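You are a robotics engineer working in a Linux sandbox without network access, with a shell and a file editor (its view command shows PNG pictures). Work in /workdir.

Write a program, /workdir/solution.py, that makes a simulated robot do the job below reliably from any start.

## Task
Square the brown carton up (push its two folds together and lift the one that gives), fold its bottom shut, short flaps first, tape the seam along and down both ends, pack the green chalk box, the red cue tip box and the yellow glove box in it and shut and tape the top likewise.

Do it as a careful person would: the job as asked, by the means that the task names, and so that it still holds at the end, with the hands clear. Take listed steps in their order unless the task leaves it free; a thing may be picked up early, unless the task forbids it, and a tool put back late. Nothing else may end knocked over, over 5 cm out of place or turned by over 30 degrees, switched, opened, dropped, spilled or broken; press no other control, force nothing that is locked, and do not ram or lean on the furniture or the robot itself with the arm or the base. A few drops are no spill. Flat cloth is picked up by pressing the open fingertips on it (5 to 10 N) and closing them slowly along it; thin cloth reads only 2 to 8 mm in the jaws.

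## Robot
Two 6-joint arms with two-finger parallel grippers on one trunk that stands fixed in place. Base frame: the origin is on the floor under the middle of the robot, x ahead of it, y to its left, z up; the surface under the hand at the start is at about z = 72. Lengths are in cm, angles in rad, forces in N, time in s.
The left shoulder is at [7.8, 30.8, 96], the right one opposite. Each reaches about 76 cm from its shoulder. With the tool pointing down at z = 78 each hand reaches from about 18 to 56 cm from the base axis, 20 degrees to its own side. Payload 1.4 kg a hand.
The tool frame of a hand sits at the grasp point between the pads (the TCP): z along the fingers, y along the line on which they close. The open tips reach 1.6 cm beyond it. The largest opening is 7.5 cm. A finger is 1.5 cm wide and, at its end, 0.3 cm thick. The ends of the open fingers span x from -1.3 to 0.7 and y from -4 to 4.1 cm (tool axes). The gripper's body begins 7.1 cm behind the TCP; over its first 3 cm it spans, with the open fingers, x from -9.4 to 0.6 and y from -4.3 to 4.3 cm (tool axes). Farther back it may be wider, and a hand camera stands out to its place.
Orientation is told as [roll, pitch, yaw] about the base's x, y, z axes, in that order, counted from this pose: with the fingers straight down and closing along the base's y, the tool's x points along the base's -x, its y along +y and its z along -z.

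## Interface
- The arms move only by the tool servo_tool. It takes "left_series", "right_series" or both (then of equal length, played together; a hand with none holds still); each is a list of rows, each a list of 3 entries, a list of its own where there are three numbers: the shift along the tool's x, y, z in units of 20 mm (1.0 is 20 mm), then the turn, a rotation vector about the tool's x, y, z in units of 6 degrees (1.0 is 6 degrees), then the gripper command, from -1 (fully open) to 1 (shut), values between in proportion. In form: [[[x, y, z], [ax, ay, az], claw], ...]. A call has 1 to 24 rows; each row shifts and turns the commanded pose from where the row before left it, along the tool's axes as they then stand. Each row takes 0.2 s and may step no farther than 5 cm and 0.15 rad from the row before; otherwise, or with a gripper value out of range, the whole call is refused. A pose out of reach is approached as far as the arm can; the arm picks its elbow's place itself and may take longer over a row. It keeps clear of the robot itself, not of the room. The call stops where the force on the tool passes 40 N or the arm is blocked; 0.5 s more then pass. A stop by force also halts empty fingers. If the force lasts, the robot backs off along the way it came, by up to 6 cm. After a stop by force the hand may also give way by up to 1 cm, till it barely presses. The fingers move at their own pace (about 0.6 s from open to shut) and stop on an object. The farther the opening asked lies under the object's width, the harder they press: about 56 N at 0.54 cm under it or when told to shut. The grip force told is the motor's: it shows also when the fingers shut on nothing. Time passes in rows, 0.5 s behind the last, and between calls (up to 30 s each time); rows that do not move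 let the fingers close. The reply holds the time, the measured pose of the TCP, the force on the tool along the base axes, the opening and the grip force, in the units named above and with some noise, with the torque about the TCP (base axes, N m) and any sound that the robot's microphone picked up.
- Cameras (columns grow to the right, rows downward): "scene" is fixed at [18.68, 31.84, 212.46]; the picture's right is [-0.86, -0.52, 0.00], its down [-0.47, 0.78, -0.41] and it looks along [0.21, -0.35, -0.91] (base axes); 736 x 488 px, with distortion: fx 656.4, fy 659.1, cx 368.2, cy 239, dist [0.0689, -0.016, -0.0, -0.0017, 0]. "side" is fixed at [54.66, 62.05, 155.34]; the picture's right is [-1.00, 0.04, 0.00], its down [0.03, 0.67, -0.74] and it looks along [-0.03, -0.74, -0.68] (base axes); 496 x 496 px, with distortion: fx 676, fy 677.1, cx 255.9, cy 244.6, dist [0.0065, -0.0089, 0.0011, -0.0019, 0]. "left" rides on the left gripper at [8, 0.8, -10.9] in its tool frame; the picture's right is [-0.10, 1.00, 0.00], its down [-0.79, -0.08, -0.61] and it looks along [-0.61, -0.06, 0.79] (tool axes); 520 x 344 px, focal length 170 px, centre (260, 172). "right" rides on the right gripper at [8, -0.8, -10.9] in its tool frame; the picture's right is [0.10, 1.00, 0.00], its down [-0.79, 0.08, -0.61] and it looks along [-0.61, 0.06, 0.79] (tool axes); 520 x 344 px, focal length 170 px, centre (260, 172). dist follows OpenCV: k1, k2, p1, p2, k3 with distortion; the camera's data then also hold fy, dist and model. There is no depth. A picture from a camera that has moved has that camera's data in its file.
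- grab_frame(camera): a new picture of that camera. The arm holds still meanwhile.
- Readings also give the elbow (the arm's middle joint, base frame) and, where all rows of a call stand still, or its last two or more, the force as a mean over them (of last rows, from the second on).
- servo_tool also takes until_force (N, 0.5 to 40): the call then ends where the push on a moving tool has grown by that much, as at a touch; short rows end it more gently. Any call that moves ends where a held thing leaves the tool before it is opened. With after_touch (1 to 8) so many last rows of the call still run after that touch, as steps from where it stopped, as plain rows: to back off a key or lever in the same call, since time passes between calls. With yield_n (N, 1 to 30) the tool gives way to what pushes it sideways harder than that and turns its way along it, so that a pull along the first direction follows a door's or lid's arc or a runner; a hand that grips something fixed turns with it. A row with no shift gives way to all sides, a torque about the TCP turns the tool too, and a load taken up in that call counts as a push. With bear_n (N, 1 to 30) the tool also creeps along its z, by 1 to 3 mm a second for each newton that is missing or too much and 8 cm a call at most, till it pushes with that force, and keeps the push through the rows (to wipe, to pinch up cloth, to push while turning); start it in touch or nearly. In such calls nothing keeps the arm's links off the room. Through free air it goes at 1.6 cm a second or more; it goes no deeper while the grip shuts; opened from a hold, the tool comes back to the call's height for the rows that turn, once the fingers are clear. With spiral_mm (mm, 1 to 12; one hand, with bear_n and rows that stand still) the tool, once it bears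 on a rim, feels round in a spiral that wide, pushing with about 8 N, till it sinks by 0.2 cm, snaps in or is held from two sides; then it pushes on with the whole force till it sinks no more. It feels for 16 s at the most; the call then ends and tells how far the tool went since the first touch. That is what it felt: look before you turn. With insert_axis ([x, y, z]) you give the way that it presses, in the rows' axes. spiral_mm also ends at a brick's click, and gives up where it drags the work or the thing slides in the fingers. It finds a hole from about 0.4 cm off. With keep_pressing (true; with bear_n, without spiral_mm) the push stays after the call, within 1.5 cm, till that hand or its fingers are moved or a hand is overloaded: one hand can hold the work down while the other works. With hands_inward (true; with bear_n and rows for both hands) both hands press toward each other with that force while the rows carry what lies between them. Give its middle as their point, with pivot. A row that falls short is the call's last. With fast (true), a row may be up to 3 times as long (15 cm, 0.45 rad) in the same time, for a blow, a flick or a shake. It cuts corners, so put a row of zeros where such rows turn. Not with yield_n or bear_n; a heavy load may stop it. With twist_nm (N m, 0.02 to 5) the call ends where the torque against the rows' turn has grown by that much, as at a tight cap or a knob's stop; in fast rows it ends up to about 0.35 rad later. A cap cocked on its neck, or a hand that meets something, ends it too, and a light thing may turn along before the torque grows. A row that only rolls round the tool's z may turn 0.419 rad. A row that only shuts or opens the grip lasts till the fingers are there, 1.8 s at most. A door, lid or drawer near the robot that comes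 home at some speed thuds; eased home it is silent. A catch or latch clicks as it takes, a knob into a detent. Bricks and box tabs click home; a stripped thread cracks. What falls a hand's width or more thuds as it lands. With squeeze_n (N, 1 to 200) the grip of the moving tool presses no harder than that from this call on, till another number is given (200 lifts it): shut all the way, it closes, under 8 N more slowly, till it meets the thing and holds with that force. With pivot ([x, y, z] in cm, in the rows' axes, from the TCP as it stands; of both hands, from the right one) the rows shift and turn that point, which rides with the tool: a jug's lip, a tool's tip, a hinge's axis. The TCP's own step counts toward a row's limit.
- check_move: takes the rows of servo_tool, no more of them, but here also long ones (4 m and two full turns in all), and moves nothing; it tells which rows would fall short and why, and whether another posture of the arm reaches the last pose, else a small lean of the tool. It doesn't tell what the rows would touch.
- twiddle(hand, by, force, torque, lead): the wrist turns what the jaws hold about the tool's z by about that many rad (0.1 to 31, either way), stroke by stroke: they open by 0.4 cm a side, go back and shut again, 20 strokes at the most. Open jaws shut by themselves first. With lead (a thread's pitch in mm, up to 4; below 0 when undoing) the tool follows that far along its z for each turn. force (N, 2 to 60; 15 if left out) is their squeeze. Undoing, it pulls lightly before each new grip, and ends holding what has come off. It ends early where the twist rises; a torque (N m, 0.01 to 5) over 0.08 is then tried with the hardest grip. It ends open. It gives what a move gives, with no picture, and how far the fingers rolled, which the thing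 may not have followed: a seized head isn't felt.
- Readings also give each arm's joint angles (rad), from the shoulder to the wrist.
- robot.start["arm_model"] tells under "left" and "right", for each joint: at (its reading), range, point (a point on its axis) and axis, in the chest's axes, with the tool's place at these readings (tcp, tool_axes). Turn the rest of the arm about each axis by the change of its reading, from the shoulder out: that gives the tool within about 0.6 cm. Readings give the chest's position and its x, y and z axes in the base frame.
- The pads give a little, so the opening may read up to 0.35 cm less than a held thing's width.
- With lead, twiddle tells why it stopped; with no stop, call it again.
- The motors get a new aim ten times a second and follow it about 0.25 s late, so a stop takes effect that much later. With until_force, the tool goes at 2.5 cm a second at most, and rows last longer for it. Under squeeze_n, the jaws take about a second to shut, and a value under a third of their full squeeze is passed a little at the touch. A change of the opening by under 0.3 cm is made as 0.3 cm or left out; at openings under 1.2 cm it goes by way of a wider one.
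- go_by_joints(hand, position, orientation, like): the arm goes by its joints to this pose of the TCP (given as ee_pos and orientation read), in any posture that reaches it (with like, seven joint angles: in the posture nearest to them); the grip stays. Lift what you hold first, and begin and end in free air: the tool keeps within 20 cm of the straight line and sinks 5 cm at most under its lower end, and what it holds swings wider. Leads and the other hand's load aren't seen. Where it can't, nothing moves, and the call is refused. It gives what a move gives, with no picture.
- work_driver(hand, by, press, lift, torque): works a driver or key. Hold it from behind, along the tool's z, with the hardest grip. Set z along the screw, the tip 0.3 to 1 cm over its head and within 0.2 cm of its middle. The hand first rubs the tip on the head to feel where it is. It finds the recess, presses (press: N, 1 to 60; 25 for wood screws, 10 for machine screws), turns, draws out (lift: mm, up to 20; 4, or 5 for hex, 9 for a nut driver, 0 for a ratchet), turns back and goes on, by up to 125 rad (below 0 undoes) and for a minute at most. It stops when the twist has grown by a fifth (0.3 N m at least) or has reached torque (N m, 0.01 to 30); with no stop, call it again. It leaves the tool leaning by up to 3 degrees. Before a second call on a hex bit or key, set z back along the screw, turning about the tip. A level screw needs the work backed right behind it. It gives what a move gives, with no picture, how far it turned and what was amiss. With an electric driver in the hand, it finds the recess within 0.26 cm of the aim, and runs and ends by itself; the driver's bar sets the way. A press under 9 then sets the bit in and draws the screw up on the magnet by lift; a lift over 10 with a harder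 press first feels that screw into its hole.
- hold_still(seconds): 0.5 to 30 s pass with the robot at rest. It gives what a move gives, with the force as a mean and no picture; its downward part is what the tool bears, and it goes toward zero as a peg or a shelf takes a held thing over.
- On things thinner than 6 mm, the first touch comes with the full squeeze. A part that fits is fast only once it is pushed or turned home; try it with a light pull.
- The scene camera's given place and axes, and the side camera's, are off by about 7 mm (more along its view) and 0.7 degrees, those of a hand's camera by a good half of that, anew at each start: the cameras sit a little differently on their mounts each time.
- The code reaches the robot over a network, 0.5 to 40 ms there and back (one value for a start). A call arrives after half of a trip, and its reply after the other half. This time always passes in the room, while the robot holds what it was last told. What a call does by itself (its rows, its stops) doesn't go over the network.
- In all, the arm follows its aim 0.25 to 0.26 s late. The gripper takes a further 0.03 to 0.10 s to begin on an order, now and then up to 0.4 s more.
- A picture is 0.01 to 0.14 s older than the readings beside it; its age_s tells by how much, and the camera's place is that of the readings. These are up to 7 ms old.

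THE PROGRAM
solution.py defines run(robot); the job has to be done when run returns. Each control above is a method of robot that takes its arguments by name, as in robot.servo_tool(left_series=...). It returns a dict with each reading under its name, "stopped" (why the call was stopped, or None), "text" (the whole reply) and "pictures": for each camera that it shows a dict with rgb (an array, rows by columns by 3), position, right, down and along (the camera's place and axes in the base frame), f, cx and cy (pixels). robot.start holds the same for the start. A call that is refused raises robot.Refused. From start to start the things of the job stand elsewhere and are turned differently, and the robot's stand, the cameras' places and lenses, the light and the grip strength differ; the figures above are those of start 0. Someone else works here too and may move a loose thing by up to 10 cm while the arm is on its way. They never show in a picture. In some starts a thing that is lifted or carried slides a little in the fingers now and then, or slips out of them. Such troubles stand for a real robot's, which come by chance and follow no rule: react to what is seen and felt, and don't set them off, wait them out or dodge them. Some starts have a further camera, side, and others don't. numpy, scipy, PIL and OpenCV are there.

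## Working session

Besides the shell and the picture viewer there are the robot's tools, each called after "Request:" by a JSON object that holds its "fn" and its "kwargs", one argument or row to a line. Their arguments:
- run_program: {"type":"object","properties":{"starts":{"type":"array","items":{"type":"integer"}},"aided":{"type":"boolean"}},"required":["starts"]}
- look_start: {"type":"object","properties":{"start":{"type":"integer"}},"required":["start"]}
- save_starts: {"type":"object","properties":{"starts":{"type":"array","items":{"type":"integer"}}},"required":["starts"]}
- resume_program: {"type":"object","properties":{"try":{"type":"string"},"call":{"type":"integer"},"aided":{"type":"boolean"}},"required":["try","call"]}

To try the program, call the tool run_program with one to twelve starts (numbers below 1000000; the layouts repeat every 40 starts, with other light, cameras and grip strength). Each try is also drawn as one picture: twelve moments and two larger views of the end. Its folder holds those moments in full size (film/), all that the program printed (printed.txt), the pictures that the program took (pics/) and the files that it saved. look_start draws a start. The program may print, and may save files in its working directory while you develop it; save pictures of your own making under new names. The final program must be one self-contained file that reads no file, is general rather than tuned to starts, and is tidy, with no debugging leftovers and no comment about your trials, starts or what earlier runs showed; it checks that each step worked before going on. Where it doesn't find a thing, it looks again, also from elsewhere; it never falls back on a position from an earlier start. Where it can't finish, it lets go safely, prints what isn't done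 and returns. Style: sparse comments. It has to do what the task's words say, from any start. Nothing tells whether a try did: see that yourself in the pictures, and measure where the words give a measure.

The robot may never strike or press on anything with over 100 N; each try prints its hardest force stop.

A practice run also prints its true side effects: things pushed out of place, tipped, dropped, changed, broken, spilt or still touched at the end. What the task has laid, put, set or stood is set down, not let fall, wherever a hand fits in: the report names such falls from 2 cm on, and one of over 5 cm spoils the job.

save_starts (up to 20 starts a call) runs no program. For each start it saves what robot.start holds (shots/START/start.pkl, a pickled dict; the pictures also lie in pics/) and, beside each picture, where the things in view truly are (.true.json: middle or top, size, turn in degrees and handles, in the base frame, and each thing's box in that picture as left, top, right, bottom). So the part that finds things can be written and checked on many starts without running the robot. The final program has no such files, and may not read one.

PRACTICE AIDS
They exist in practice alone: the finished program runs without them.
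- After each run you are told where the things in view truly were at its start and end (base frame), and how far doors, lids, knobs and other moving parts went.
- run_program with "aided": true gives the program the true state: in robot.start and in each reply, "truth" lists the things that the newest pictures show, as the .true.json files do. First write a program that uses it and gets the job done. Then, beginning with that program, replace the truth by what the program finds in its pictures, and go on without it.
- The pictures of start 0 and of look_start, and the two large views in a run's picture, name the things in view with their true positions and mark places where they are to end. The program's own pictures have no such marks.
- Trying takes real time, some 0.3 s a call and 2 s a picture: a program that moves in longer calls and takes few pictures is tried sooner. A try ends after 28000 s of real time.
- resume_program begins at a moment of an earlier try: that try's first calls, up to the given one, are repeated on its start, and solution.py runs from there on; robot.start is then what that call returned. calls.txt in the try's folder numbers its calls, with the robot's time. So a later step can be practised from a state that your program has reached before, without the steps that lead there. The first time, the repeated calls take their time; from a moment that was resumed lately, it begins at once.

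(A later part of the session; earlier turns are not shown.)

```bash
cd /workdir; cat src/b_arm.py; cat src/g_bench.py
```

```text
# ---------------------------------------------------------------- motion

Way = namedtuple('Way', 'p R opening force at', defaults=(None,) * 5)
Load = namedtuple('Load', 'weight centre balls thing origin', defaults=(None, None))
EMPTY = Load(0, 0 * Z, NOTHING)
MOST_LEAD = .49


class Arms:
    """Moves the hands in true coordinates, allowing for joint offsets, friction, loads and pushes."""

    def __init__(self, robot):
        self.robot, self.read = robot, dict(robot.start)
        self.load = {h: EMPTY for h in HANDS}
        self.opening = {h: self.read[h + '_opening'] for h in HANDS}
        self.sent, self.aim, self.drag, self.wrench, self.unsure = {}, {}, {}, {}, {}
        for h in HANDS:
            self.reset(h)

    def angles(self, h):
        return np.delete(self.read[h + '_joint angles'], 2) + OFFSET[h]

    def reset(self, h):
        self.sent[h], self.aim[h] = self.angles(h) - OFFSET[h], self.angles(h)
        self.drag[h], self.wrench[h], self.unsure[h] = np.zeros(6), np.zeros(6), True

    def correct(self, h, offset, shift):
        self.aim[h] = self.aim[h] + offset
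        OFFSET[h], SHIFT[h] = OFFSET[h] + offset, SHIFT[h] + shift

    def pose(self, h):
        return chain(h, self.angles(h))[:2]

    def goal(self, h):
        return chain(h, self.aim[h])[:2]

    def hull(self, h):
        return hull(chain(h, self.angles(h)), self.width(h), self.load[h].balls)

    def width(self, h):
        return self.read[h + '_opening']

    def give(self, h, direction):
        """How far (cm) a newton bends the arm in a direction."""
        c = chain(h, self.aim[h])
        return (chain(h, self.aim[h] + spring(h, c, direction)).P - c.P) @ direction

    def carrying(self, *hands):
        return any(self.load[h].weight for h in hands)

    def note(self, reply):
        self.read.update({k: v for k, v in reply.items() if k != 'pictures'})

    def wait(self, seconds):
        self.note(self.robot.hold_still(seconds=seconds))

    def lead(self, h, Q, opening, wrenches):
        """The joint commands under which the arm comes to the true angles Q and exerts the wrenches."""
        c, load, drags = chain(h, Q), self.load[h], []
        for step in np.diff(np.vstack([self.aim[h], Q]), axis=0):
            drags.append(np.clip((drags[-1] if drags else self.drag[h]) + step / (.3 * DEG), -1, 1))
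        weight = load.weight * Z
        free = Q + lag(c, np.array(drags), load.weight)
        free += spring(h, c, weight + 0 * c.P, np.cross(c.R @ load.centre / 100, weight))
        push = spring(h, c, wrenches[:, :3], wrenches[:, 3:])
        push /= np.maximum(norm(push, axis=1, keepdims=True) / MOST_LEAD, 1)
        tries = limited(h, free + np.linspace(1, 0, 11)[:, None, None] * push, .01)
        allowed = guard(h, tries, opening) > 0
        allowed[-1] = True
        return tries[allowed.argmax(0), np.arange(len(Q))] - OFFSET[h], drags[-1]

    def play(self, tracks, leeway=3, **options):
        """Run tracks of (true joint angles, opening, wrench), one a hand; rows may fall a little short."""
        tracks = {h: [np.array(column) for column in zip(*track)] for h, track in tracks.items()}
        led, needs = {}, []
        for h, (Q, openings, wrenches) in tracks.items():
            commands, self.drag[h] = self.lead(h, Q, openings.max(), wrenches)
            led[h] = np.vstack([self.sent[h], commands])
            c = chain(h, led[h])
            needs += [norm(np.diff(c.P, axis=0), axis=1) / 4.5,
                      norm(rotvec(np.swapaxes(c.R[:-1], 1, 2) @ c.R[1:]), axis=1) / .135]
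        parts = np.maximum(np.ceil(np.max(needs, 0)), 1).astype(int)
        steps = [(i, (k + 1) / n) for i, n in enumerate(parts) for k in range(n)]
        for first in range(0, len(steps), 24):
            batch, rows, sent = steps[first:first + 24], {}, {}
            for h, (_, openings, _) in tracks.items():
                sent[h] = np.array([self.sent[h]] + [led[h][i] * (1 - u) + led[h][i + 1] * u for i, u in batch])
                c = chain(h, sent[h])
                back = np.swapaxes(c.R[:-1], 1, 2)
                shifts = (back @ np.diff(c.P, axis=0)[..., None])[..., 0] / 2
                turns = rotvec(back @ c.R[1:]) / (6 * DEG)
                rows[h + '_series'] = [[s.tolist(), t.tolist(), float(np.clip(1 - openings[i] / 3.75, -1, 1))]
                                       for s, t, (i, _) in zip(shifts, turns, batch)]
            try:
                reply = self.robot.servo_tool(**rows, **options)
            except self.robot.Refused as refusal:
                raise Trouble(str(refusal))
            self.note(reply)
            why = reply['stopped'] or next((f'{key}: {reply[key]}' for key in reply if 'out of reach' in key), '')
            row = re.search(r'row (\d+)', why)
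            done = min(int(row[1]), len(batch)) if row else len(batch)
            end = batch[done - 1][0]
            for h, (Q, openings, wrenches) in tracks.items():
                self.sent[h], self.aim[h] = sent[h][done], Q[end]
                self.opening[h], self.wrench[h] = openings[end], wrenches[end]
                if reply['stopped'] and f'({OTHER[h]} hand)' not in why:
                    self.reset(h)
                elif why:
                    self.sent[h], self.unsure[h] = sent[h][done - 1:done + 1].mean(0), True
            short = re.search(r'short by ([\d.]+) cm', why)
            lacking = float(short[1]) + .2 if short else 1 if 'left the tool' in why and not self.carrying(*tracks) else np.inf
            if lacking < min(leeway, 1.5):
                rest = {h: list(zip(*track))[min(end + bool(short), len(track[0]) - 1):] for h, track in tracks.items()}
                return self.play(rest, leeway - lacking, **options) if end + bool(short) < len(parts) else None
            if why:
                raise Trouble(why)

    def move(self, step=2.5, swing=.09, rows=1, squeeze=None, **hands):
        """Lead hands in straight lines through ways; what a way leaves out stays as it is."""
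        hands = {h: [ways] if isinstance(ways, Way) else ways for h, ways in hands.items()}
        now = {h: (*self.goal(h), self.opening[h], self.wrench[h]) for h in hands}
        tracks = {h: [] for h in hands}
        for i in range(max(map(len, hands.values()))):
            then, count = {}, rows
            for h, ways in hands.items():
                way = ways[i] if i < len(ways) else Way()
                p, R, opening = (old if new is None else new for old, new in zip(now[h], way[:3]))
                wrench = now[h][3]
                if way.force is not None:
                    wrench = np.r_[way.force, np.cross(0 * Z if way.at is None else way.at - p, way.force) / 100]
                then[h] = p, R, opening, wrench
                count = max(count, norm(p - now[h][0]) / step, norm(rotvec(now[h][1].T @ R)) / swing,
                            norm((wrench - now[h][3])[:3]) / 1.5, norm((wrench - now[h][3])[3:]) / .3)
            count = int(np.ceil(count - 1e-6))
            u = np.arange(1, count + 1)[:, None] / count
            for h in hands:
                (p0, R0, _, w0), (p1, R1, opening, w1) = now[h], then[h]
                Q = joints(h, p0 + (p1 - p0) * u, R0 @ Rotation.from_rotvec(rotvec(R0.T @ R1) * u).as_matrix())[0]
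                if norm(chain(h, Q[-1]).P - p1) > 3 or slack(h, Q).min() < -.15:
                    raise Trouble(f'the {h} hand cannot reach')
                tracks[h] += [(limited(h, q), opening, w0 + (w1 - w0) * k) for q, k in zip(Q, u)]
            now = then
        self.play(tracks, **({} if squeeze is None else {'squeeze_n': squeeze}))

    def grip(self, h, opening, squeeze=200):
        self.move(rows=4 if opening else 7, squeeze=squeeze, **{h: Way(opening=opening)})

    def withdraw(self, h):
        """Draw a hand back or up, whichever there is room for."""
        p, R = self.goal(h)
        shifts = np.array([2 * Z - 5 * R[:, 2], -5 * R[:, 2], 5 * Z, 4 * Z + 3 * X, 4 * Z - 3 * X, 3 * Z, Z - 2 * R[:, 2]])
        Q, margin = joints(h, p + shifts, np.broadcast_to(R, (len(shifts), 3, 3)))
        body = hull(chain(h, Q), self.width(h), self.load[h].balls)
        spare = np.min([10 * margin, guard(h, Q, self.width(h)), apart(body, self.hull(OTHER[h])) - .5], 0)
        if spare.max() > 0:
            self.move(step=1.5, **{h: Way(p + shifts[(spare > 0).argmax()], force=0 * Z)})

    def let_go(self):
        """Ease off, open hands that carry nothing, and draw back."""
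        with suppress(Trouble):
            self.move(rows=4, **{h: Way(*self.pose(h), force=0 * Z) for h in HANDS})
        for h in HANDS:
            if not self.carrying(h) and self.width(h) < 7:
                with suppress(Trouble):
                    self.grip(h, min(self.width(h) + 3.5, 7.5))
            with suppress(Trouble):
                self.withdraw(h)

    def settle(self, h):
        """Name the commanded pose anew: it is lost at a stop, and drifts when rows fall short by too little to be told."""
        if self.unsure[h]:
            self.reset(h)
        c = chain(h, self.sent[h])
        try:
            self.note(self.robot.go_by_joints(
                hand=h, position=(c.P - SHIFT[h]).tolist(), like=np.insert(self.sent[h], 2, 0).tolist(),
                orientation=Rotation.from_matrix(c.R * [-1, 1, -1]).as_euler('xyz').tolist()))
            self.unsure[h] = False
        except self.robot.Refused:
            pass

    def glide(self, **routes):
        """Follow routes of joint angles through free air; hands given together arrive together."""
        fine, count = {}, 1
        for h, route in routes.items():
            if self.unsure[h]:
                self.settle(h)
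            points = np.vstack([self.aim[h]] + list(route))
            Q = np.vstack([np.linspace(a, b, 20) for a, b in zip(points, points[1:])])
            c = chain(h, Q)
            pace = np.max([norm(np.diff(c.P, axis=0), axis=1) / 3.6, abs(np.diff(Q, axis=0)).max(1) / .11,
                           norm(rotvec(np.swapaxes(c.R[:-1], 1, 2) @ c.R[1:]), axis=1) / .11], 0)
            fine[h] = Q, np.r_[0, np.cumsum(pace + 1e-9)] * (1.25 if self.load[h].weight else 1)
            count = max(count, int(np.ceil(fine[h][1][-1])))
        u = np.r_[np.arange(1, count) / count, 1 - .35 / count, 1]
        self.play({h: [(q, self.opening[h], np.zeros(6)) for q in np.transpose([np.interp(u * t[-1], t, j) for j in Q.T])]
                   for h, (Q, t) in fine.items()})
        for h in routes:
            if norm(self.pose(h)[0] - self.goal(h)[0]) > .75:
                self.settle(h)

    def route(self, h, goal, blocks, other, opening, seed):
        """Joint angles that lead to the goal, and by how much they lack the room that is wanted."""
        rng, start, held, weights = np.random.default_rng(seed), self.aim[h], self.load[h].balls, vec(1.5, 1.5, 1.2, .8, .8, .4)
        blocks = list(blocks) + [TOP]

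        def clear(Q):
            c = chain(h, Q)
            body = np.concatenate([skin(c, opening, held), links(c)], -2)
            return np.stack([room(body, blocks), np.minimum(guard(h, Q, opening), room(body, [PLATE])) + 1,
                             apart(hull(c, opening, held), other) - 1.2], -1)

        ends = clear(np.array([start, goal])) - .3

        def lack(Q):
            eased = [e + 5 * norm((Q - q) * weights, axis=-1)[..., None] for e, q in zip(ends, (start, goal))]
            return np.maximum(np.minimum(3, np.minimum(*eased)) - clear(Q), 0).max(-1)

        plain, drawn = [start, goal], []
        for q, far in ((start, goal), (goal, start)):
            c = chain(h, q)
            shifts = np.vstack([vec([8, 0], [16, 0], [24, 0], [2, -6], [6, -11]) @ [Z, c.R[:, 2]], rng.uniform(.2, 1, (120, 1)) * (
                5 * rng.normal(size=(120, 3)) + rng.uniform([0, -12], [20, 0], (120, 2)) @ [Z, c.R[:, 2]])])
            near = joints(h, c.P + shifts, np.broadcast_to(c.R, (125, 3, 3)))[0]
            plain.append(limited(h, near[:5], .02))
            drawn.append(near[5:] + (far - q) * rng.uniform(0, .6, (120, 6)) * (rng.random((120, 1)) < .5))
        between = start + (goal - start) * rng.random((160, 6)) + rng.normal(size=(160, 6)) * [.25, .2, .3, .3, .25, .2]
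        drawn = limited(h, np.vstack(drawn + [between - rng.random((160, 1)) * [0, .5, .2, 0, 0, 0]]), .08)
        nodes = np.vstack(plain + [drawn[np.argsort(lack(drawn) + .01 * rng.random(len(drawn)))[:40 + 35 * seed]]])
        length = norm((nodes[:, None] - nodes) * weights, axis=-1)
        lacks, checked, best = 0 * length, set(), (np.inf, None, None)
        for attempt in range(120):
            if attempt == 1:
                u = np.linspace(0, 1, 12)[1:, None, None, None] ** 2
                lacks[:2] = np.maximum(lacks[:2], lack(nodes[:2, None] * (1 - u) + nodes * u).max(0))
                lacks[:, :2] = lacks[:2].T
            if attempt == 12:
                i, j = np.triu_indices(len(nodes))
                lacks[i, j] = lacks[j, i] = np.maximum(lacks[i, j], lack((nodes[i] + nodes[j]) / 2))
            before, path = dijkstra(length + .1 + 4 * lacks, indices=1, return_predecessors=True)[1], [0]
            while path[-1] != 1:
                path.append(before[path[-1]])
            edges = list(zip(path, path[1:]))
            fresh = set(edges) - checked
            for i, j in fresh:
                lacks[i, j] = lacks[j, i] = lack(np.linspace(nodes[i], nodes[j], int(length[i, j] * 16) + 3)).max()
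            checked |= fresh
            total = sum(length[e] + .1 + 4 * lacks[e] for e in edges)
            if total < best[0]:
                best = total, nodes[path[1:]], max(lacks[e] for e in edges)
            if not fresh or total < length[0, 1] + .2:
                break
        return best[1:]

    def travel(self, h, goal, blocks, opening=None):
        """Go through free air to a way, or to joint angles."""
        if isinstance(goal, Way):
            opening, (goal, margin) = goal.opening, joints(h, goal.p, goal.R)
            if margin < -.03:
                raise Trouble(f'the {h} hand cannot reach')
        opening = self.opening[h] if opening is None else opening
        for seed in range(3):
            route, lack = self.route(h, limited(h, goal), blocks, self.hull(OTHER[h]), max(opening, self.width(h)), seed)
            if lack < 1.6 + .4 * seed:
                self.opening[h] = opening
                try:
                    return self.glide(**{h: route})
                except Trouble as trouble:
                    if 'out of reach' not in str(trouble):
                        raise
        raise NoWay(f'the {h} hand finds no free way')


# ---------------------------------------------------------------- keeping track of the table

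# Joint angles from which the hand cameras see the table from many sides; the last ones are the arms' rest.
TOUR = {'left': vec([.21, -.35, 2.18, .69, .85, -1.83], [.31, .71, .62, 1.42, .96, -1.59], [.74, -.03, 1.65, 1.06, 1.61, -1.8],
                    [1.1, -.55, 2.46, .4, 2.14, -1.68], [.4, -.05, 1.74, .76, 1.26, .23], [.51, .72, .58, 1.35, 1.24, -.08],
                    [.12, .48, 1.13, 1.41, .8, 1.74], [.33, -.47, 2.37, .36, 1.07, 1.66], [1.04, -.6, 2.5, .19, 1.72, 1.39],
                    [.15, .28, 1.3, 1.18, 1.33, -.3], [.05, 0, 1.65, 1.15, 1, -.2]),
        'right': vec([.19, -.09, 1.63, 1.09, 1.33, -.15], [1.05, -.56, 2.17, .99, 2.1, -.2], [.95, -.4, 1.98, 1.4, 2.12, 1.71],
                     [.1, .23, 1.27, 1.41, 1.56, 1.88], [-.56, -.05, 1.85, 1.32, .7, 1.82], [-.6, -.2, 1.7, 1.5, 1.6, 1.5],
                     [-.5, .05, 1.45, 1.5, 1.6, -1.5], [.13, .43, 1.09, 1.36, 1.5, -1.88], [.71, -.46, 2.12, .91, 1.95, -1.86],
                     [-.57, -.5, 2.1, 1.19, .88, -1.77], [-.35, -.1, 1.72, 1.35, .95, -.7])}
UNSEEN = block(vec(70, 0, 85), 55 * X, 150 * Y, 13 * Z)
EYE, GAZE = vec(8, 0, -10.9), unit(vec(-.22, 0, 1))


class Bench:
    """What lies where."""

    def __init__(self, arms):
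        self.arms, self.eyes, self.white = arms, Eyes(arms), {}
        self.carton, self.gun, self.boxes = Lying([0, 0, -135, 2]), Gun([0, 0, -45]), [Box(paint) for paint in BOXES]
        self.fixed, self.loose, self.sights = [TOP, UNSEEN], [], []
        self.scene = vec(*arms.robot.start['pictures']['scene']['position'])

    def blocks(self, *without):
        without += tuple(load.thing for load in self.arms.load.values())
        return self.fixed + [grown(b, .6) for thing in self.loose if thing not in without and not thing.floor for b in thing.blocks()]

    def inside(self, points):
        """How far points lie from the table's front edge and from its left one."""
        return (points - self.corner) @ self.inward.T

    def safe(self, points):
        return self.inside(points).min((-1, -2)) + 2

    def go(self, h, goal):
        """Take a hand somewhere; tells whether the other one had to give way."""
        try:
            return self.arms.travel(h, goal, self.blocks())
        except NoWay:
            self.arms.travel(OTHER[h], TOUR[OTHER[h]][-1], self.blocks())
            self.arms.travel(h, goal, self.blocks())
            return True

    def set_down(self, h, way=None):
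        """Set down what a hand holds, by default where it was taken."""
        arms, load = self.arms, self.arms.load[h]
        way = way or load.origin
        self.go(h, Way(way.p + 7 * Z, way.R))
        arms.move(step=1.5, **{h: Way(way.p + 1.5 * Z)})
        arms.move(step=.4, **{h: Way(way.p - .3 * Z)})
        arms.load[h], load.thing.x = EMPTY, load.thing.carried(load.origin, *way[:2])
        arms.move(rows=2, **{h: Way()})
        arms.grip(h, way.opening)
        arms.move(**{h: Way(way.p + 7 * Z)})

    def tour(self):
        arms, views = self.arms, []
        for h in HANDS:
            p = arms.goal(h)[0]
            arms.move(**{h: Way(vec(*p[:2], max(p[2], 103.5)) + 3 * unit((BASE[h] - p) * [1, 1, 0]))})
        for h in HANDS:
            arms.travel(h, TOUR[h][-1], [UNSEEN])
        for h in HANDS:
            for angles in TOUR[h]:
                arms.travel(h, angles, [UNSEEN])
                views.append(self.eyes.shoot(h))
        return views + [self.eyes.shoot('scene')]

    def survey(self):
        views = self.tour()
        points = self.eyes.calibrate(views)
        for camera in (*HANDS, 'scene'):
            plain = np.vstack([cv2.remap(view.rgb, np.float32(view.project(GRID[25:55, 50:90])), None, 1).reshape(-1, 3)
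                               for view in views if view.camera == camera]).astype(float)
            self.white[camera] = np.median(plain[(plain.min(1) > 70) & (plain.max(1) < 1.3 * plain.min(1))], 0)
        sights = [Sight(view, self.white[view.camera]) for view in views]
        self.corner, away = table_corner(sights)
        self.furnish(away, leaflet(points))
        back, along = np.moveaxis(self.inside(GRID), -1, 0)
        table = (back > 0) & (back < 42) & (along > 0)
        for thing, where in ((self.carton, table & (along < 60)), (self.gun, table & (along > 45) & (GRID[..., 1] < -20) & (GRID[..., 0] > 7)),
                             *((box, table & (along < 35)) for box in self.boxes)):
            self.find(thing, sights, where)
            self.loose.append(thing)
        self.fence()

    def furnish(self, away, tent):
        """Beyond the table's left edge there is a rail, and at its back the leaflet."""
        along = np.cross(away, Z)
        self.inward = np.array([away, along])
        self.fixed = [TOP, block(self.corner + 30 * away - 30.5 * along, 90 * away, 30 * along, 9 * Z)] + (
            tent or [block(self.corner + 50 * away + 40 * along, 12 * away, 30 * along, 27 * Z)])

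    def fence(self):
        """What lies beyond the gun is not part of the job."""
        away, along = self.inward
        self.fixed.append(block(self.corner + 40 * away + (self.inside(self.gun.at)[1] + 42) * along, 40 * away, 30 * along, 7 * Z))

    def search(self, thing, sights, where):
        blocks = self.blocks(thing)[1:]
        at = peak(np.where(where, heat(sights, thing.paint, thing.height, blocks), np.float32(-1)), thing.across)
        sights = sorted(sights, key=lambda sight: -sight.shows(at + thing.height * Z, thing.across / 2))[:6]
        tries = [fit(sights, thing.shape, [*(at - thing.ahead * heading(yaw))[:2], yaw, *thing.x[3:]],
                     2.5 * vec(*thing.spread), blocks, 10) for yaw in thing.x[2] + vec(*thing.turns)]
        return fit(sights, thing.shape, max(tries, key=lambda found: found.score).x, thing.spread, blocks)

    def find(self, thing, sights, where):
        found = self.search(thing, sights, where)
        thing.x = found.x
        if found.fill < thing.least:
            self.look(thing)

    def glance(self, thing, doubt=1, around=False):
        """Find a thing anew from where the hands are; gives how far off it was, or None if it is not seen well."""
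        sights = self.sights = [Sight(self.eyes.shoot(camera), self.white[camera]) for camera in (*HANDS, 'scene')]
        found = fit(sights, thing.shape, thing.x, doubt * vec(*thing.spread), self.blocks(thing)[1:])
        if around and (found.fill < thing.least + .15 or thing.gap(found.x) > 3):
            other = self.search(thing, sights, norm(GRID - thing.at - thing.ahead * thing.axes[:, 0], axis=-1) < 16)
            found = other if other.score > found.score + 3 else found
        trusted = np.inf if around else 3 if found.seen > 1.2 else 1.2
        if found.fill < thing.least or found.seen < .5 or thing.gap(found.x) > trusted:
            return None
        off, thing.x = thing.gap(found.x), found.x
        return off

    def tape_seen(self, carton):
        """What the last pictures say for tape (up to 1) or against it: at four spots of the seam, and down the two ends."""
        u, v, top = carton.side(0)[0], carton.side(2)[0], carton.at + carton.top * Z
        spots = [(top + along * u, Z) for along in (-8.5, -3, 3, 8.5)] + [(top + 11.4 * out - 1.8 * Z, out) for out in (u, -u)]
        votes = [[cv2.remap(sight.map('tape'), np.float32([sight.view.project(spot + np.outer((-1, 0, 1), v))]), None, 1).mean()
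                  for sight in self.sights if unit(sight.view.C - spot) @ out > .2] for spot, out in spots]
        return vec(*(max(filter(None, row), default=0) for row in votes))

    def watch(self, h, thing, avoid=NOTHING, variant=0):
        """Take a hand to where its camera sees a thing and the scene camera still does."""
        arms, point = self.arms, thing.at + thing.height * Z + thing.ahead * thing.axes[:, 0]
        R = cone(-Z, (0, 15, 30, 45, 60), 8)
        i, far = combinations(range(len(R)), vec(20, 27, 36) + thing.across)
        R, gaze = R[i], R[i] @ GAZE
        P = point - far[:, None] * gaze - R @ EYE
        wanted = unit(heading(SIDE[h] * (70 + 40 * variant)) - 1.3 * Z)
        rays = (thing.outline() + thing.height / 2 * Z - P[:, None]) @ R - EYE
        missed = (abs(np.arctan2(-rays[..., 0], rays[..., 2]) / DEG - 11) > 17).mean(1)
        cost = (3 * (1 - gaze @ wanted) + .2 * norm(joints(h, P, R)[0] - arms.aim[h], axis=1) + 4 * missed
                + (far - thing.across > 30) / 2 + np.maximum(SIDE[h] * P[:, 1], 0) / 12)
        load = arms.load[h]
        options = rate(h, [Stage(P, R, self.blocks() + [PLATE], 7.5, 0 * Z, load.balls)], cost, 200)
        hulls, line = options.hulls[0], unit(self.scene - point)
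        aside = (norm(np.cross(hulls[..., :3] - point, line), axis=-1) - hulls[..., 3]).min(1)
        spare = np.minimum(options.room, apart(hulls, np.vstack([arms.hull(OTHER[h]), avoid])) - 3.5)
        best = (1.5 * worth(spare) - options.cost + .15 * np.minimum(aside, thing.across)).argmax()
        i = options.index[best]
        goal = Way(P[i], R[i], None if load.weight else 7.5) if spare[best] > 0 else TOUR[h][-1]
        self.go(h, goal)

    def look(self, thing, doubt=1.5):
        """Look at a thing with all cameras, and again from elsewhere if it is not seen well."""
        for variant in (0, -1, 1):
            for h in HANDS:
                try:
                    self.watch(h, thing, variant=variant)
                except Trouble:
                    self.arms.let_go()
            if self.glance(thing, doubt, True) is not None:
                return
        raise Trouble(f'the {thing.name} is not to be seen')

    def identify(self, *states):
        """Find out in which of these states the carton is; the first one is expected.

        It has the same outline either way up, and only the tape tells which it is."""
        def adopt(carton):
            self.loose[self.loose.index(self.carton)] = self.carton = carton

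        adopt(states[0])
        for h in HANDS:
            with suppress(Trouble):
                self.watch(h, self.carton)
        seen = self.glance(self.carton, 2, True) is not None
        fits = [fit(self.sights, state.shape, state.x, 3 * vec(*state.spread), self.blocks(self.carton)[1:]) for state in states]
        best = np.argmax([found.score + (300 * self.tape_seen(state.but(found.x))[:4].mean() if state.taped else 0)
                          for state, found in zip(states, fits)])
        if best or not seen:
            adopt(states[best].but(fits[best].x))
            self.look(self.carton, 2)
```

```bash
cd /workdir; cat src/a_geo.py
```

```text
"""Square up a flat carton, tape its bottom, pack three boxes in it and tape its top."""
import copy
import itertools
import re
from collections import namedtuple
from contextlib import suppress
from functools import partial

import cv2
import numpy as np
from numpy.linalg import norm
from scipy.optimize import minimize
from scipy.sparse import coo_matrix
from scipy.sparse.csgraph import connected_components, dijkstra
from scipy.spatial.transform import Rotation

DEG = np.pi / 180
X, Y, Z = np.eye(3)
TABLE = 72.0
HANDS = ('left', 'right')
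OTHER = {'left': 'right', 'right': 'left'}


class Trouble(Exception):
    """A step has not worked."""


class NoWay(Trouble):
    """No free way leads a hand to its goal."""


# ---------------------------------------------------------------- geometry

def vec(*values):
    return np.array(values, float)


def unit(v):
    return v / norm(v, axis=-1, keepdims=True)


def wrap(angle, period=360):
    return (angle + period / 2) % period - period / 2


def heading(degrees):
    return tilted(X, Y, degrees)


def bearing(v):
    return np.arctan2(v[..., 1], v[..., 0]) / DEG


def spin(axis, angle):
    i, j = (axis + 1) % 3, (axis + 2) % 3
    M = np.zeros(np.shape(angle) + (3, 3))
    M[..., axis, axis] = 1
    M[..., i, i] = M[..., j, j] = np.cos(angle)
    M[..., j, i] = np.sin(angle)
    M[..., i, j] = -np.sin(angle)
    return M


def turn(axis, degrees):
    return Rotation.from_rotvec(axis * np.asarray(degrees)[..., None] * DEG).as_matrix()


def apply(R, v):
    return (R @ v[..., None])[..., 0]


def tilted(start, toward, degrees):
    angle = np.asarray(degrees)[..., None] * DEG
    return np.cos(angle) * start + np.sin(angle) * toward


def combinations(*choices):
    return [column.ravel() for column in np.meshgrid(*choices, indexing='ij')]


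def rotvec(R):
    return Rotation.from_matrix(R).as_rotvec()


def frame(z, x=None, y=None):
    z = unit(z)
    y = unit(np.cross(z, np.cross(y, z) if x is None else x))
    return np.stack(np.broadcast_arrays(np.cross(y, z), y, z), -1)


def cone(axis, leans, rolls=16):
    """Tool orientations whose z leans from the axis by the given angles, in all directions and rolls."""
    base, found = frame(axis, x=vec(1, .01, .02)), []
    for lean in leans:
        for way in np.linspace(0, 360, max(1, round(24 * np.sin(lean * DEG))), endpoint=False):
            found.append(base @ turn(heading(way), lean) @ spin(2, np.arange(rolls) * 2 * np.pi / rolls))
    return np.concatenate(found)


def tacky(R, face=Z):
    """Those orientations in which a fingertip bears on a face with its pad; leaning onto one of its edges, it slides."""
    return R[abs(R[..., 0] @ face) < -.62 * R[..., 2] @ face]


def near(R, most):
    """Orientations within so many degrees of R, and what share of that each is off."""
    grid = np.transpose(combinations(*[np.linspace(-1, 1, 9)] * 3))
    grid = grid[norm(grid, axis=1) <= 1]
    return R @ turn(grid, most), norm(grid, axis=1)


def place(P, R, points):
    return P[..., None, :] + points @ np.swapaxes(R, -1, -2)


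def block(middle, a, b, c):
    """A box given by its middle and three half edges."""
    return np.array([middle, a, b, c], float)


def grown(b, margin):
    return np.vstack([b[0], b[1:] + margin * unit(b[1:])])


SIGNS = np.array([[1, i, j, k] for i in (-1, 1) for j in (-1, 1) for k in (-1, 1)], float)


def distance(points, blocks):
    """From each point to the nearest block; below zero inside one."""
    flat = points.reshape(-1, 3).T.astype(np.float32)
    best = np.full(flat.shape[1], 99, np.float32)
    for b in np.asarray(blocks, np.float32):
        half = norm(b[1:], axis=1, keepdims=True)
        d = abs(b[1:] / half @ (flat - b[0][:, None])) - half
        best = np.minimum(best, np.sqrt((np.maximum(d, 0) ** 2).sum(0)) + np.minimum(d.max(0), 0))
    return best.reshape(points.shape[:-1])


def intrusion(points, blocks, margin=1):
    """How much a set of points reaches into the blocks and a margin round them."""
    return np.maximum(margin - distance(points, blocks), 0).sum(-1)


# ---------------------------------------------------------------- the arms' model

SIDE = {'left': -1, 'right': 1}
BASE = {h: vec(6, -30 * SIDE[h], 96) for h in HANDS}
LOW = vec(-1.6, -1.536, .035, -1.536, .035, -2.059)
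HIGH = vec(1.64, 2.059, 3.054, 1.536, 3.107, 2.059)
# Set by the calibration: true less read joint angles, and how far each arm's base lies from its place.
OFFSET = {h: np.zeros(6) for h in HANDS}
SHIFT = {h: np.zeros(3) for h in HANDS}
STIFFNESS = vec(80, 80, 80, 10, 10, 10)
UPPER, FORE, WRIST, TOOL = 26.4, vec(24.5, 0, 6), 7.4, vec(4.4, 0, 16.63)
AHEAD = spin(1, np.pi / 2)
TIP = vec(-.1, 0, 1.6)
PLATE = block(vec(-5.3, 0, 82.6), 20 * X, 42 * Y, 2.3 * Z)
UNDER_PLATE = grown(PLATE - np.outer((1, 0, 0, 0), 8 * Z), 1)
MAST = block(vec(-5.3, 0, 135), 2 * X, 2 * Y, 50 * Z)
TRUNK = [PLATE, MAST] + [block(BASE[h] - 5.6 * Z, 3.3 * X, 3.3 * Y, 10 * Z) for h in HANDS]
TOP = block(vec(0, 0, TABLE - 50), 300 * X, 300 * Y, 50 * Z)

# Balls (x, y, z, radius) round the robot's parts.
HAND_BALLS = vec([0, 0, 0, 1.2], [-1.5, 0, -3.5, 2.5], [-2, 2, -8, 2.6], [-2, -2, -8, 2.6], [-7, 2, -8, 2.6],
                 [-7, -2, -8, 2.6], [-4.4, 0, -12.5, 3.2], [8, 0, -10.9, 2.6], [4, 0, -10, 2.6])
JAW_BALLS = vec([-.4, 0, .3, 1], [-.3, 1.6, -5.6, 1], [-8.4, 1.4, -6, 1.2])
FORE_BALLS = vec([0, 0, 0, 5.5], [3.5, 0, 3.5, 4.6], [10, 0, 5.5, 4.6], [15, 0, 6.5, 4], [19.5, 0, 7, 4],
                 [24.5, 0, 6, 5.5])
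WRIST_BALLS = vec([3.7, 0, 4.4, 3.9], [7.7, 0, 6.8, 3.7], [7, 0, -.3, 3.4])
UPPER_BALLS = vec([0, 0, -8, 4], [0, 0, -15, 4])
GUARD_FINGER = vec([-.4, 0, .3, 0], [-.3, .5, -2.7, 0], [-.3, 1.6, -5.6, 0], [-4.8, 1.6, -5.5, 0], [-8.4, 1.4, -6, 0])
GUARD_BODY = vec([-7.9, 3.1, -7.8, 0], [-.7, 2.9, -7.2, 0], [-3.6, 3, -8.1, 0], [8.9, .9, -12.3, 0], [3, .7, -12.6, 0],
                 [-4.4, 0, -16.63, 2.2])
BODY_BALLS = vec(*([x, y, -8.6, 1.6] for x in (-7.9, -4.4, -.9) for y in (-2.8, 0, 2.8)), [-4.4, 0, -12.5, 3.3],
                 [8, .6, -11.2, 1.8], [8, -.6, -11.2, 1.8], [5.3, 0, -11.2, 1], [2.6, 0, -11.2, 1])
FINGER_BALLS = vec([.3, .15, 1.3, .3], [-.7, .15, 1.3, .3], [.2, .3, -.4, .4], [0, .45, -2.2, .55], [0, .55, -4, .65],
                   [0, .65, -5.8, .75], [-1.9, .3, 0, .4], [-3.2, .4, -1.4, .5], [-4.5, .45, -2.7, .55],
                   [-6.5, .55, -3.6, .65], [-8.7, .6, -4.6, .7], [-8.7, .65, -6.3, .75])
NOTHING = np.zeros((0, 4))

Chain = namedtuple('Chain', 'P R turret upper fore wrist shoulder elbow bend cuff')


def chain(h, Q):
    g, q = SIDE[h], np.moveaxis(Q, -1, 0)
    turret, pitch = spin(2, g * q[0]), q[1] + q[2] - np.pi / 2
    upper, fore, wrist = (turret @ spin(1, a) for a in (q[1], pitch, pitch + q[3]))
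    shoulder = BASE[h] + SHIFT[h] + 2 * turret[..., 0]
    elbow = shoulder + UPPER * upper[..., 2]
    bend = elbow + fore @ FORE
    cuff = bend + WRIST * wrist[..., 0]
    R = wrist @ spin(2, -g * (q[4] - np.pi / 2)) @ spin(0, g * q[5]) @ AHEAD
    return Chain(cuff + R @ TOOL, R, turret, upper, fore, wrist, shoulder, elbow, bend, cuff)


def slack(h, Q):
    return np.minimum(Q - OFFSET[h] - LOW, HIGH - Q + OFFSET[h]).min(-1)


def limited(h, Q, margin=0):
    return np.clip(Q, LOW + OFFSET[h] + margin, HIGH + OFFSET[h] - margin)


def joints(h, P, R):
    """Inverse kinematics: the joint angles, and the margin (rad) to their limits and to full stretch."""
    g, fore = SIDE[h], norm(FORE)
    W = P - R @ TOOL - BASE[h] - SHIFT[h]
    swing = np.arctan2(W[..., 1], W[..., 0])
    N = spin(2, -swing) @ R @ AHEAD.T
    yaw, roll = np.arcsin(np.clip(N[..., 1, 0], -1, 1)), np.arctan2(-N[..., 1, 2], N[..., 1, 1])
    pitch = (np.arctan2(-N[..., 2, 0], N[..., 0, 0]) + 2) % (2 * np.pi) - 2
    r, z = np.hypot(W[..., 0], W[..., 1]) - 2 - WRIST * np.cos(pitch), W[..., 2] + WRIST * np.sin(pitch)
    span = np.hypot(r, z)
    knee = np.arccos(np.clip((span ** 2 - UPPER ** 2 - fore ** 2) / (2 * UPPER * fore), -1, 1))
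    lift = np.arctan2(r, z) - np.arctan2(fore * np.sin(knee), UPPER + fore * np.cos(knee))
    knee = knee + np.arctan2(FORE[2], FORE[0])
    Q = np.stack([g * swing, lift, knee, pitch - lift - knee + np.pi / 2, np.pi / 2 - g * yaw, g * roll], -1)
    return Q, np.minimum(slack(h, Q), (UPPER + fore - span) / 8)


def spring(h, c, force, moment=0):
    """How far the soft joints must be led ahead for the tool to exert a force and a moment about the TCP."""
    y = c.turret[..., 1]
    axes = np.stack([SIDE[h] * c.turret[..., 2], y, y, y, -SIDE[h] * c.wrist[..., 2], SIDE[h] * c.R[..., 2]], -2)
    arms = c.P[..., None, :] - np.stack([BASE[h] + 0 * c.P, c.shoulder, c.elbow, c.bend, c.cuff, c.cuff], -2)
    torques = np.cross(arms / 100, force[..., None, :]) + (moment + 0 * force)[..., None, :]
    return (axes * torques).sum(-1) / STIFFNESS


def lag(c, drags, weight):
    """How far friction lets the joints trail in the directions that they last moved in; it grows with what they bear."""
    moments = (c.P - 11 * c.R[..., 2] + .7 * c.bend)[..., None, :] + np.stack([c.elbow - 2.7 * c.shoulder, -1.7 * c.elbow], -2)
    friction = vec(.4, .38, .31, 1.08, 1, .87) + weight * vec(0, .04, 0, .06, 0, 0) + 0 * drags
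    friction[..., 1:3] += abs(apply(moments, c.turret[..., 0])) * [.0138, .0163]
    return (friction * drags - vec(0, .17, .14, 0, 0, 0)) * DEG


def balls(P, R, local):
    centres = place(P, R, local[:, :3])
    return np.concatenate([centres, np.broadcast_to(local[:, 3:], centres.shape[:-1] + (1,))], -1)


def links(c):
    return np.concatenate([balls(c.elbow, c.fore, FORE_BALLS), balls(c.bend, c.wrist, WRIST_BALLS),
                           balls(c.elbow, c.upper, UPPER_BALLS)], -2)


def hull(c, opening=0, held=NOTHING):
    jaw = JAW_BALLS + [0, opening / 2, 0, 0]
    return np.concatenate([balls(c.P, c.R, np.vstack([HAND_BALLS, jaw, jaw * [1, -1, 1, 1], held])), links(c)], -2)


def skin(c, opening, held=NOTHING):
    finger = FINGER_BALLS + [0, opening / 2, 0, 0]
    return balls(c.P, c.R, np.vstack([finger, finger * [1, -1, 1, 1], BODY_BALLS, held]))


def room(B, blocks):
    return (distance(B[..., :3], blocks) - B[..., 3]).min(-1)


def apart(A, B):
    gaps = norm(A[..., :, None, :3] - B[..., None, :, :3], axis=-1) - A[..., :, None, 3] - B[..., None, :, 3]
    return gaps.min((-1, -2))


def guard(h, Q, opening):
    """The room left before the robot, going by its readings, refuses to come nearer to its own trunk."""
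    c, half = chain(h, Q - OFFSET[h]), np.vstack([GUARD_FINGER + [0, opening / 2, 0, 0], GUARD_BODY])
    hand = balls(c.P - SHIFT[h], c.R, np.vstack([half, half[:-1] * [1, -1, 1, 1]]))
    return np.minimum(room(hand, TRUNK), distance(c.bend - SHIFT[h], [PLATE, MAST]) - 3.3) - 3.6


def tcp(point, R, push=None):
    """The TCP that puts the fingertips at a point; with a push, the corner of them that leads."""
    if push is None:
        return point - R @ TIP
    lead = np.clip(4 * apply(np.swapaxes(R, -1, -2), unit(push)), -1, 1) * [.75, .3, 0]
    return point - apply(R, lead + TIP)


TIP_EDGES = np.array([[x, y * (.3 + .15 * up), 1.6 - up] for up in np.arange(0, 4, .15) for x in (.6, -.9 - up) for y in (1, -1)])


def jut(R, face, along, span):
    """How far shut fingers stand out from their tips toward a sheet that ends so far beyond these."""
    points = (TIP_EDGES - TIP) @ np.swapaxes(R, -1, -2)
    return np.where(points @ along < span, -points @ face, 0).max(-1)


def nose(R, push, below):
    """Where shut fingertips meet the edge of a low thing: from the TCP, over their lowest corner, and how vague that is."""
    points = TIP_EDGES @ np.swapaxes(R, -1, -2)
    height = points[..., 2] - points[..., 2].min(-1, keepdims=True)
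    weight = np.exp(points @ push / .025) * (height < below)
    weight /= weight.sum(-1, keepdims=True)
    mean = (weight * height).sum(-1)
    return (weight[..., None] * points).sum(-2), mean, np.sqrt((weight * (height - mean[..., None]) ** 2).sum(-1))


Stage = namedtuple('Stage', 'P R blocks opening force held', defaults=(0, 0 * Z, NOTHING))
Options = namedtuple('Options', 'index room cost hulls')


def worth(spare):
    return np.minimum(spare, 2.5) + 30 * np.minimum(spare - .3, 0)


def rate(h, stages, cost=0, keep=60):
    """Rank candidate hand poses (the first axis of each stage) by cost and by the least room they leave."""
    n = max(len(s.P) if s.P.ndim > 1 else 1 for s in stages)
    found = [joints(h, np.broadcast_to(s.P, (n, 3)), np.broadcast_to(s.R, (n, 3, 3))) for s in stages]
    index, cost = np.arange(n), cost + np.zeros(n)
    spare = np.minimum(3, 10 * np.min([margin for _, margin in found], 0))

    def prune(most):
        order = np.argsort(cost[index] - worth(spare))[:most]
        order = order[spare[order] > min(0, spare[order].max() - .5)]
        return index[order], spare[order]

    led = []
    index, spare = prune(n)
    for s, (Q, _) in zip(stages, found):
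        led.append(Q.copy())
        if s.force.any():
            led[-1][index] += spring(h, chain(h, Q[index]), s.force)
            spare = np.minimum(spare, np.minimum(10 * slack(h, led[-1][index]), guard(h, led[-1][index], s.opening)) + .5)
        spare = np.minimum(spare, guard(h, Q[index], s.opening))
    for s, (Q, _) in zip(stages, found):
        index, spare = prune(1500)
        c = chain(h, Q[index])
        spare = np.minimum(spare, np.minimum(room(links(c), s.blocks), 3 * room(skin(c, s.opening, s.held), s.blocks)))
    index, spare = prune(keep)
    return Options(index, spare, cost[index], [hull(chain(h, Q[index]), s.opening, s.held) for s, Q in zip(stages, led)])


def pair(first, second, together):
    """The best two options and their room, given which of their stages happen together."""
    gap = np.min([apart(first.hulls[i][:, None], second.hulls[j][None]) for i, j in together], 0)
    a, b = first.room[:, None], second.room[None]
    spare = np.minimum(gap - 1, np.minimum(a, b))
    value = worth(spare) + .1 * (a + b) + .03 * np.minimum(gap, 8) - first.cost[:, None] - second.cost
    i, j = np.unravel_index(value.argmax(), value.shape)
    return first.index[i], second.index[j], spare[i, j]
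```

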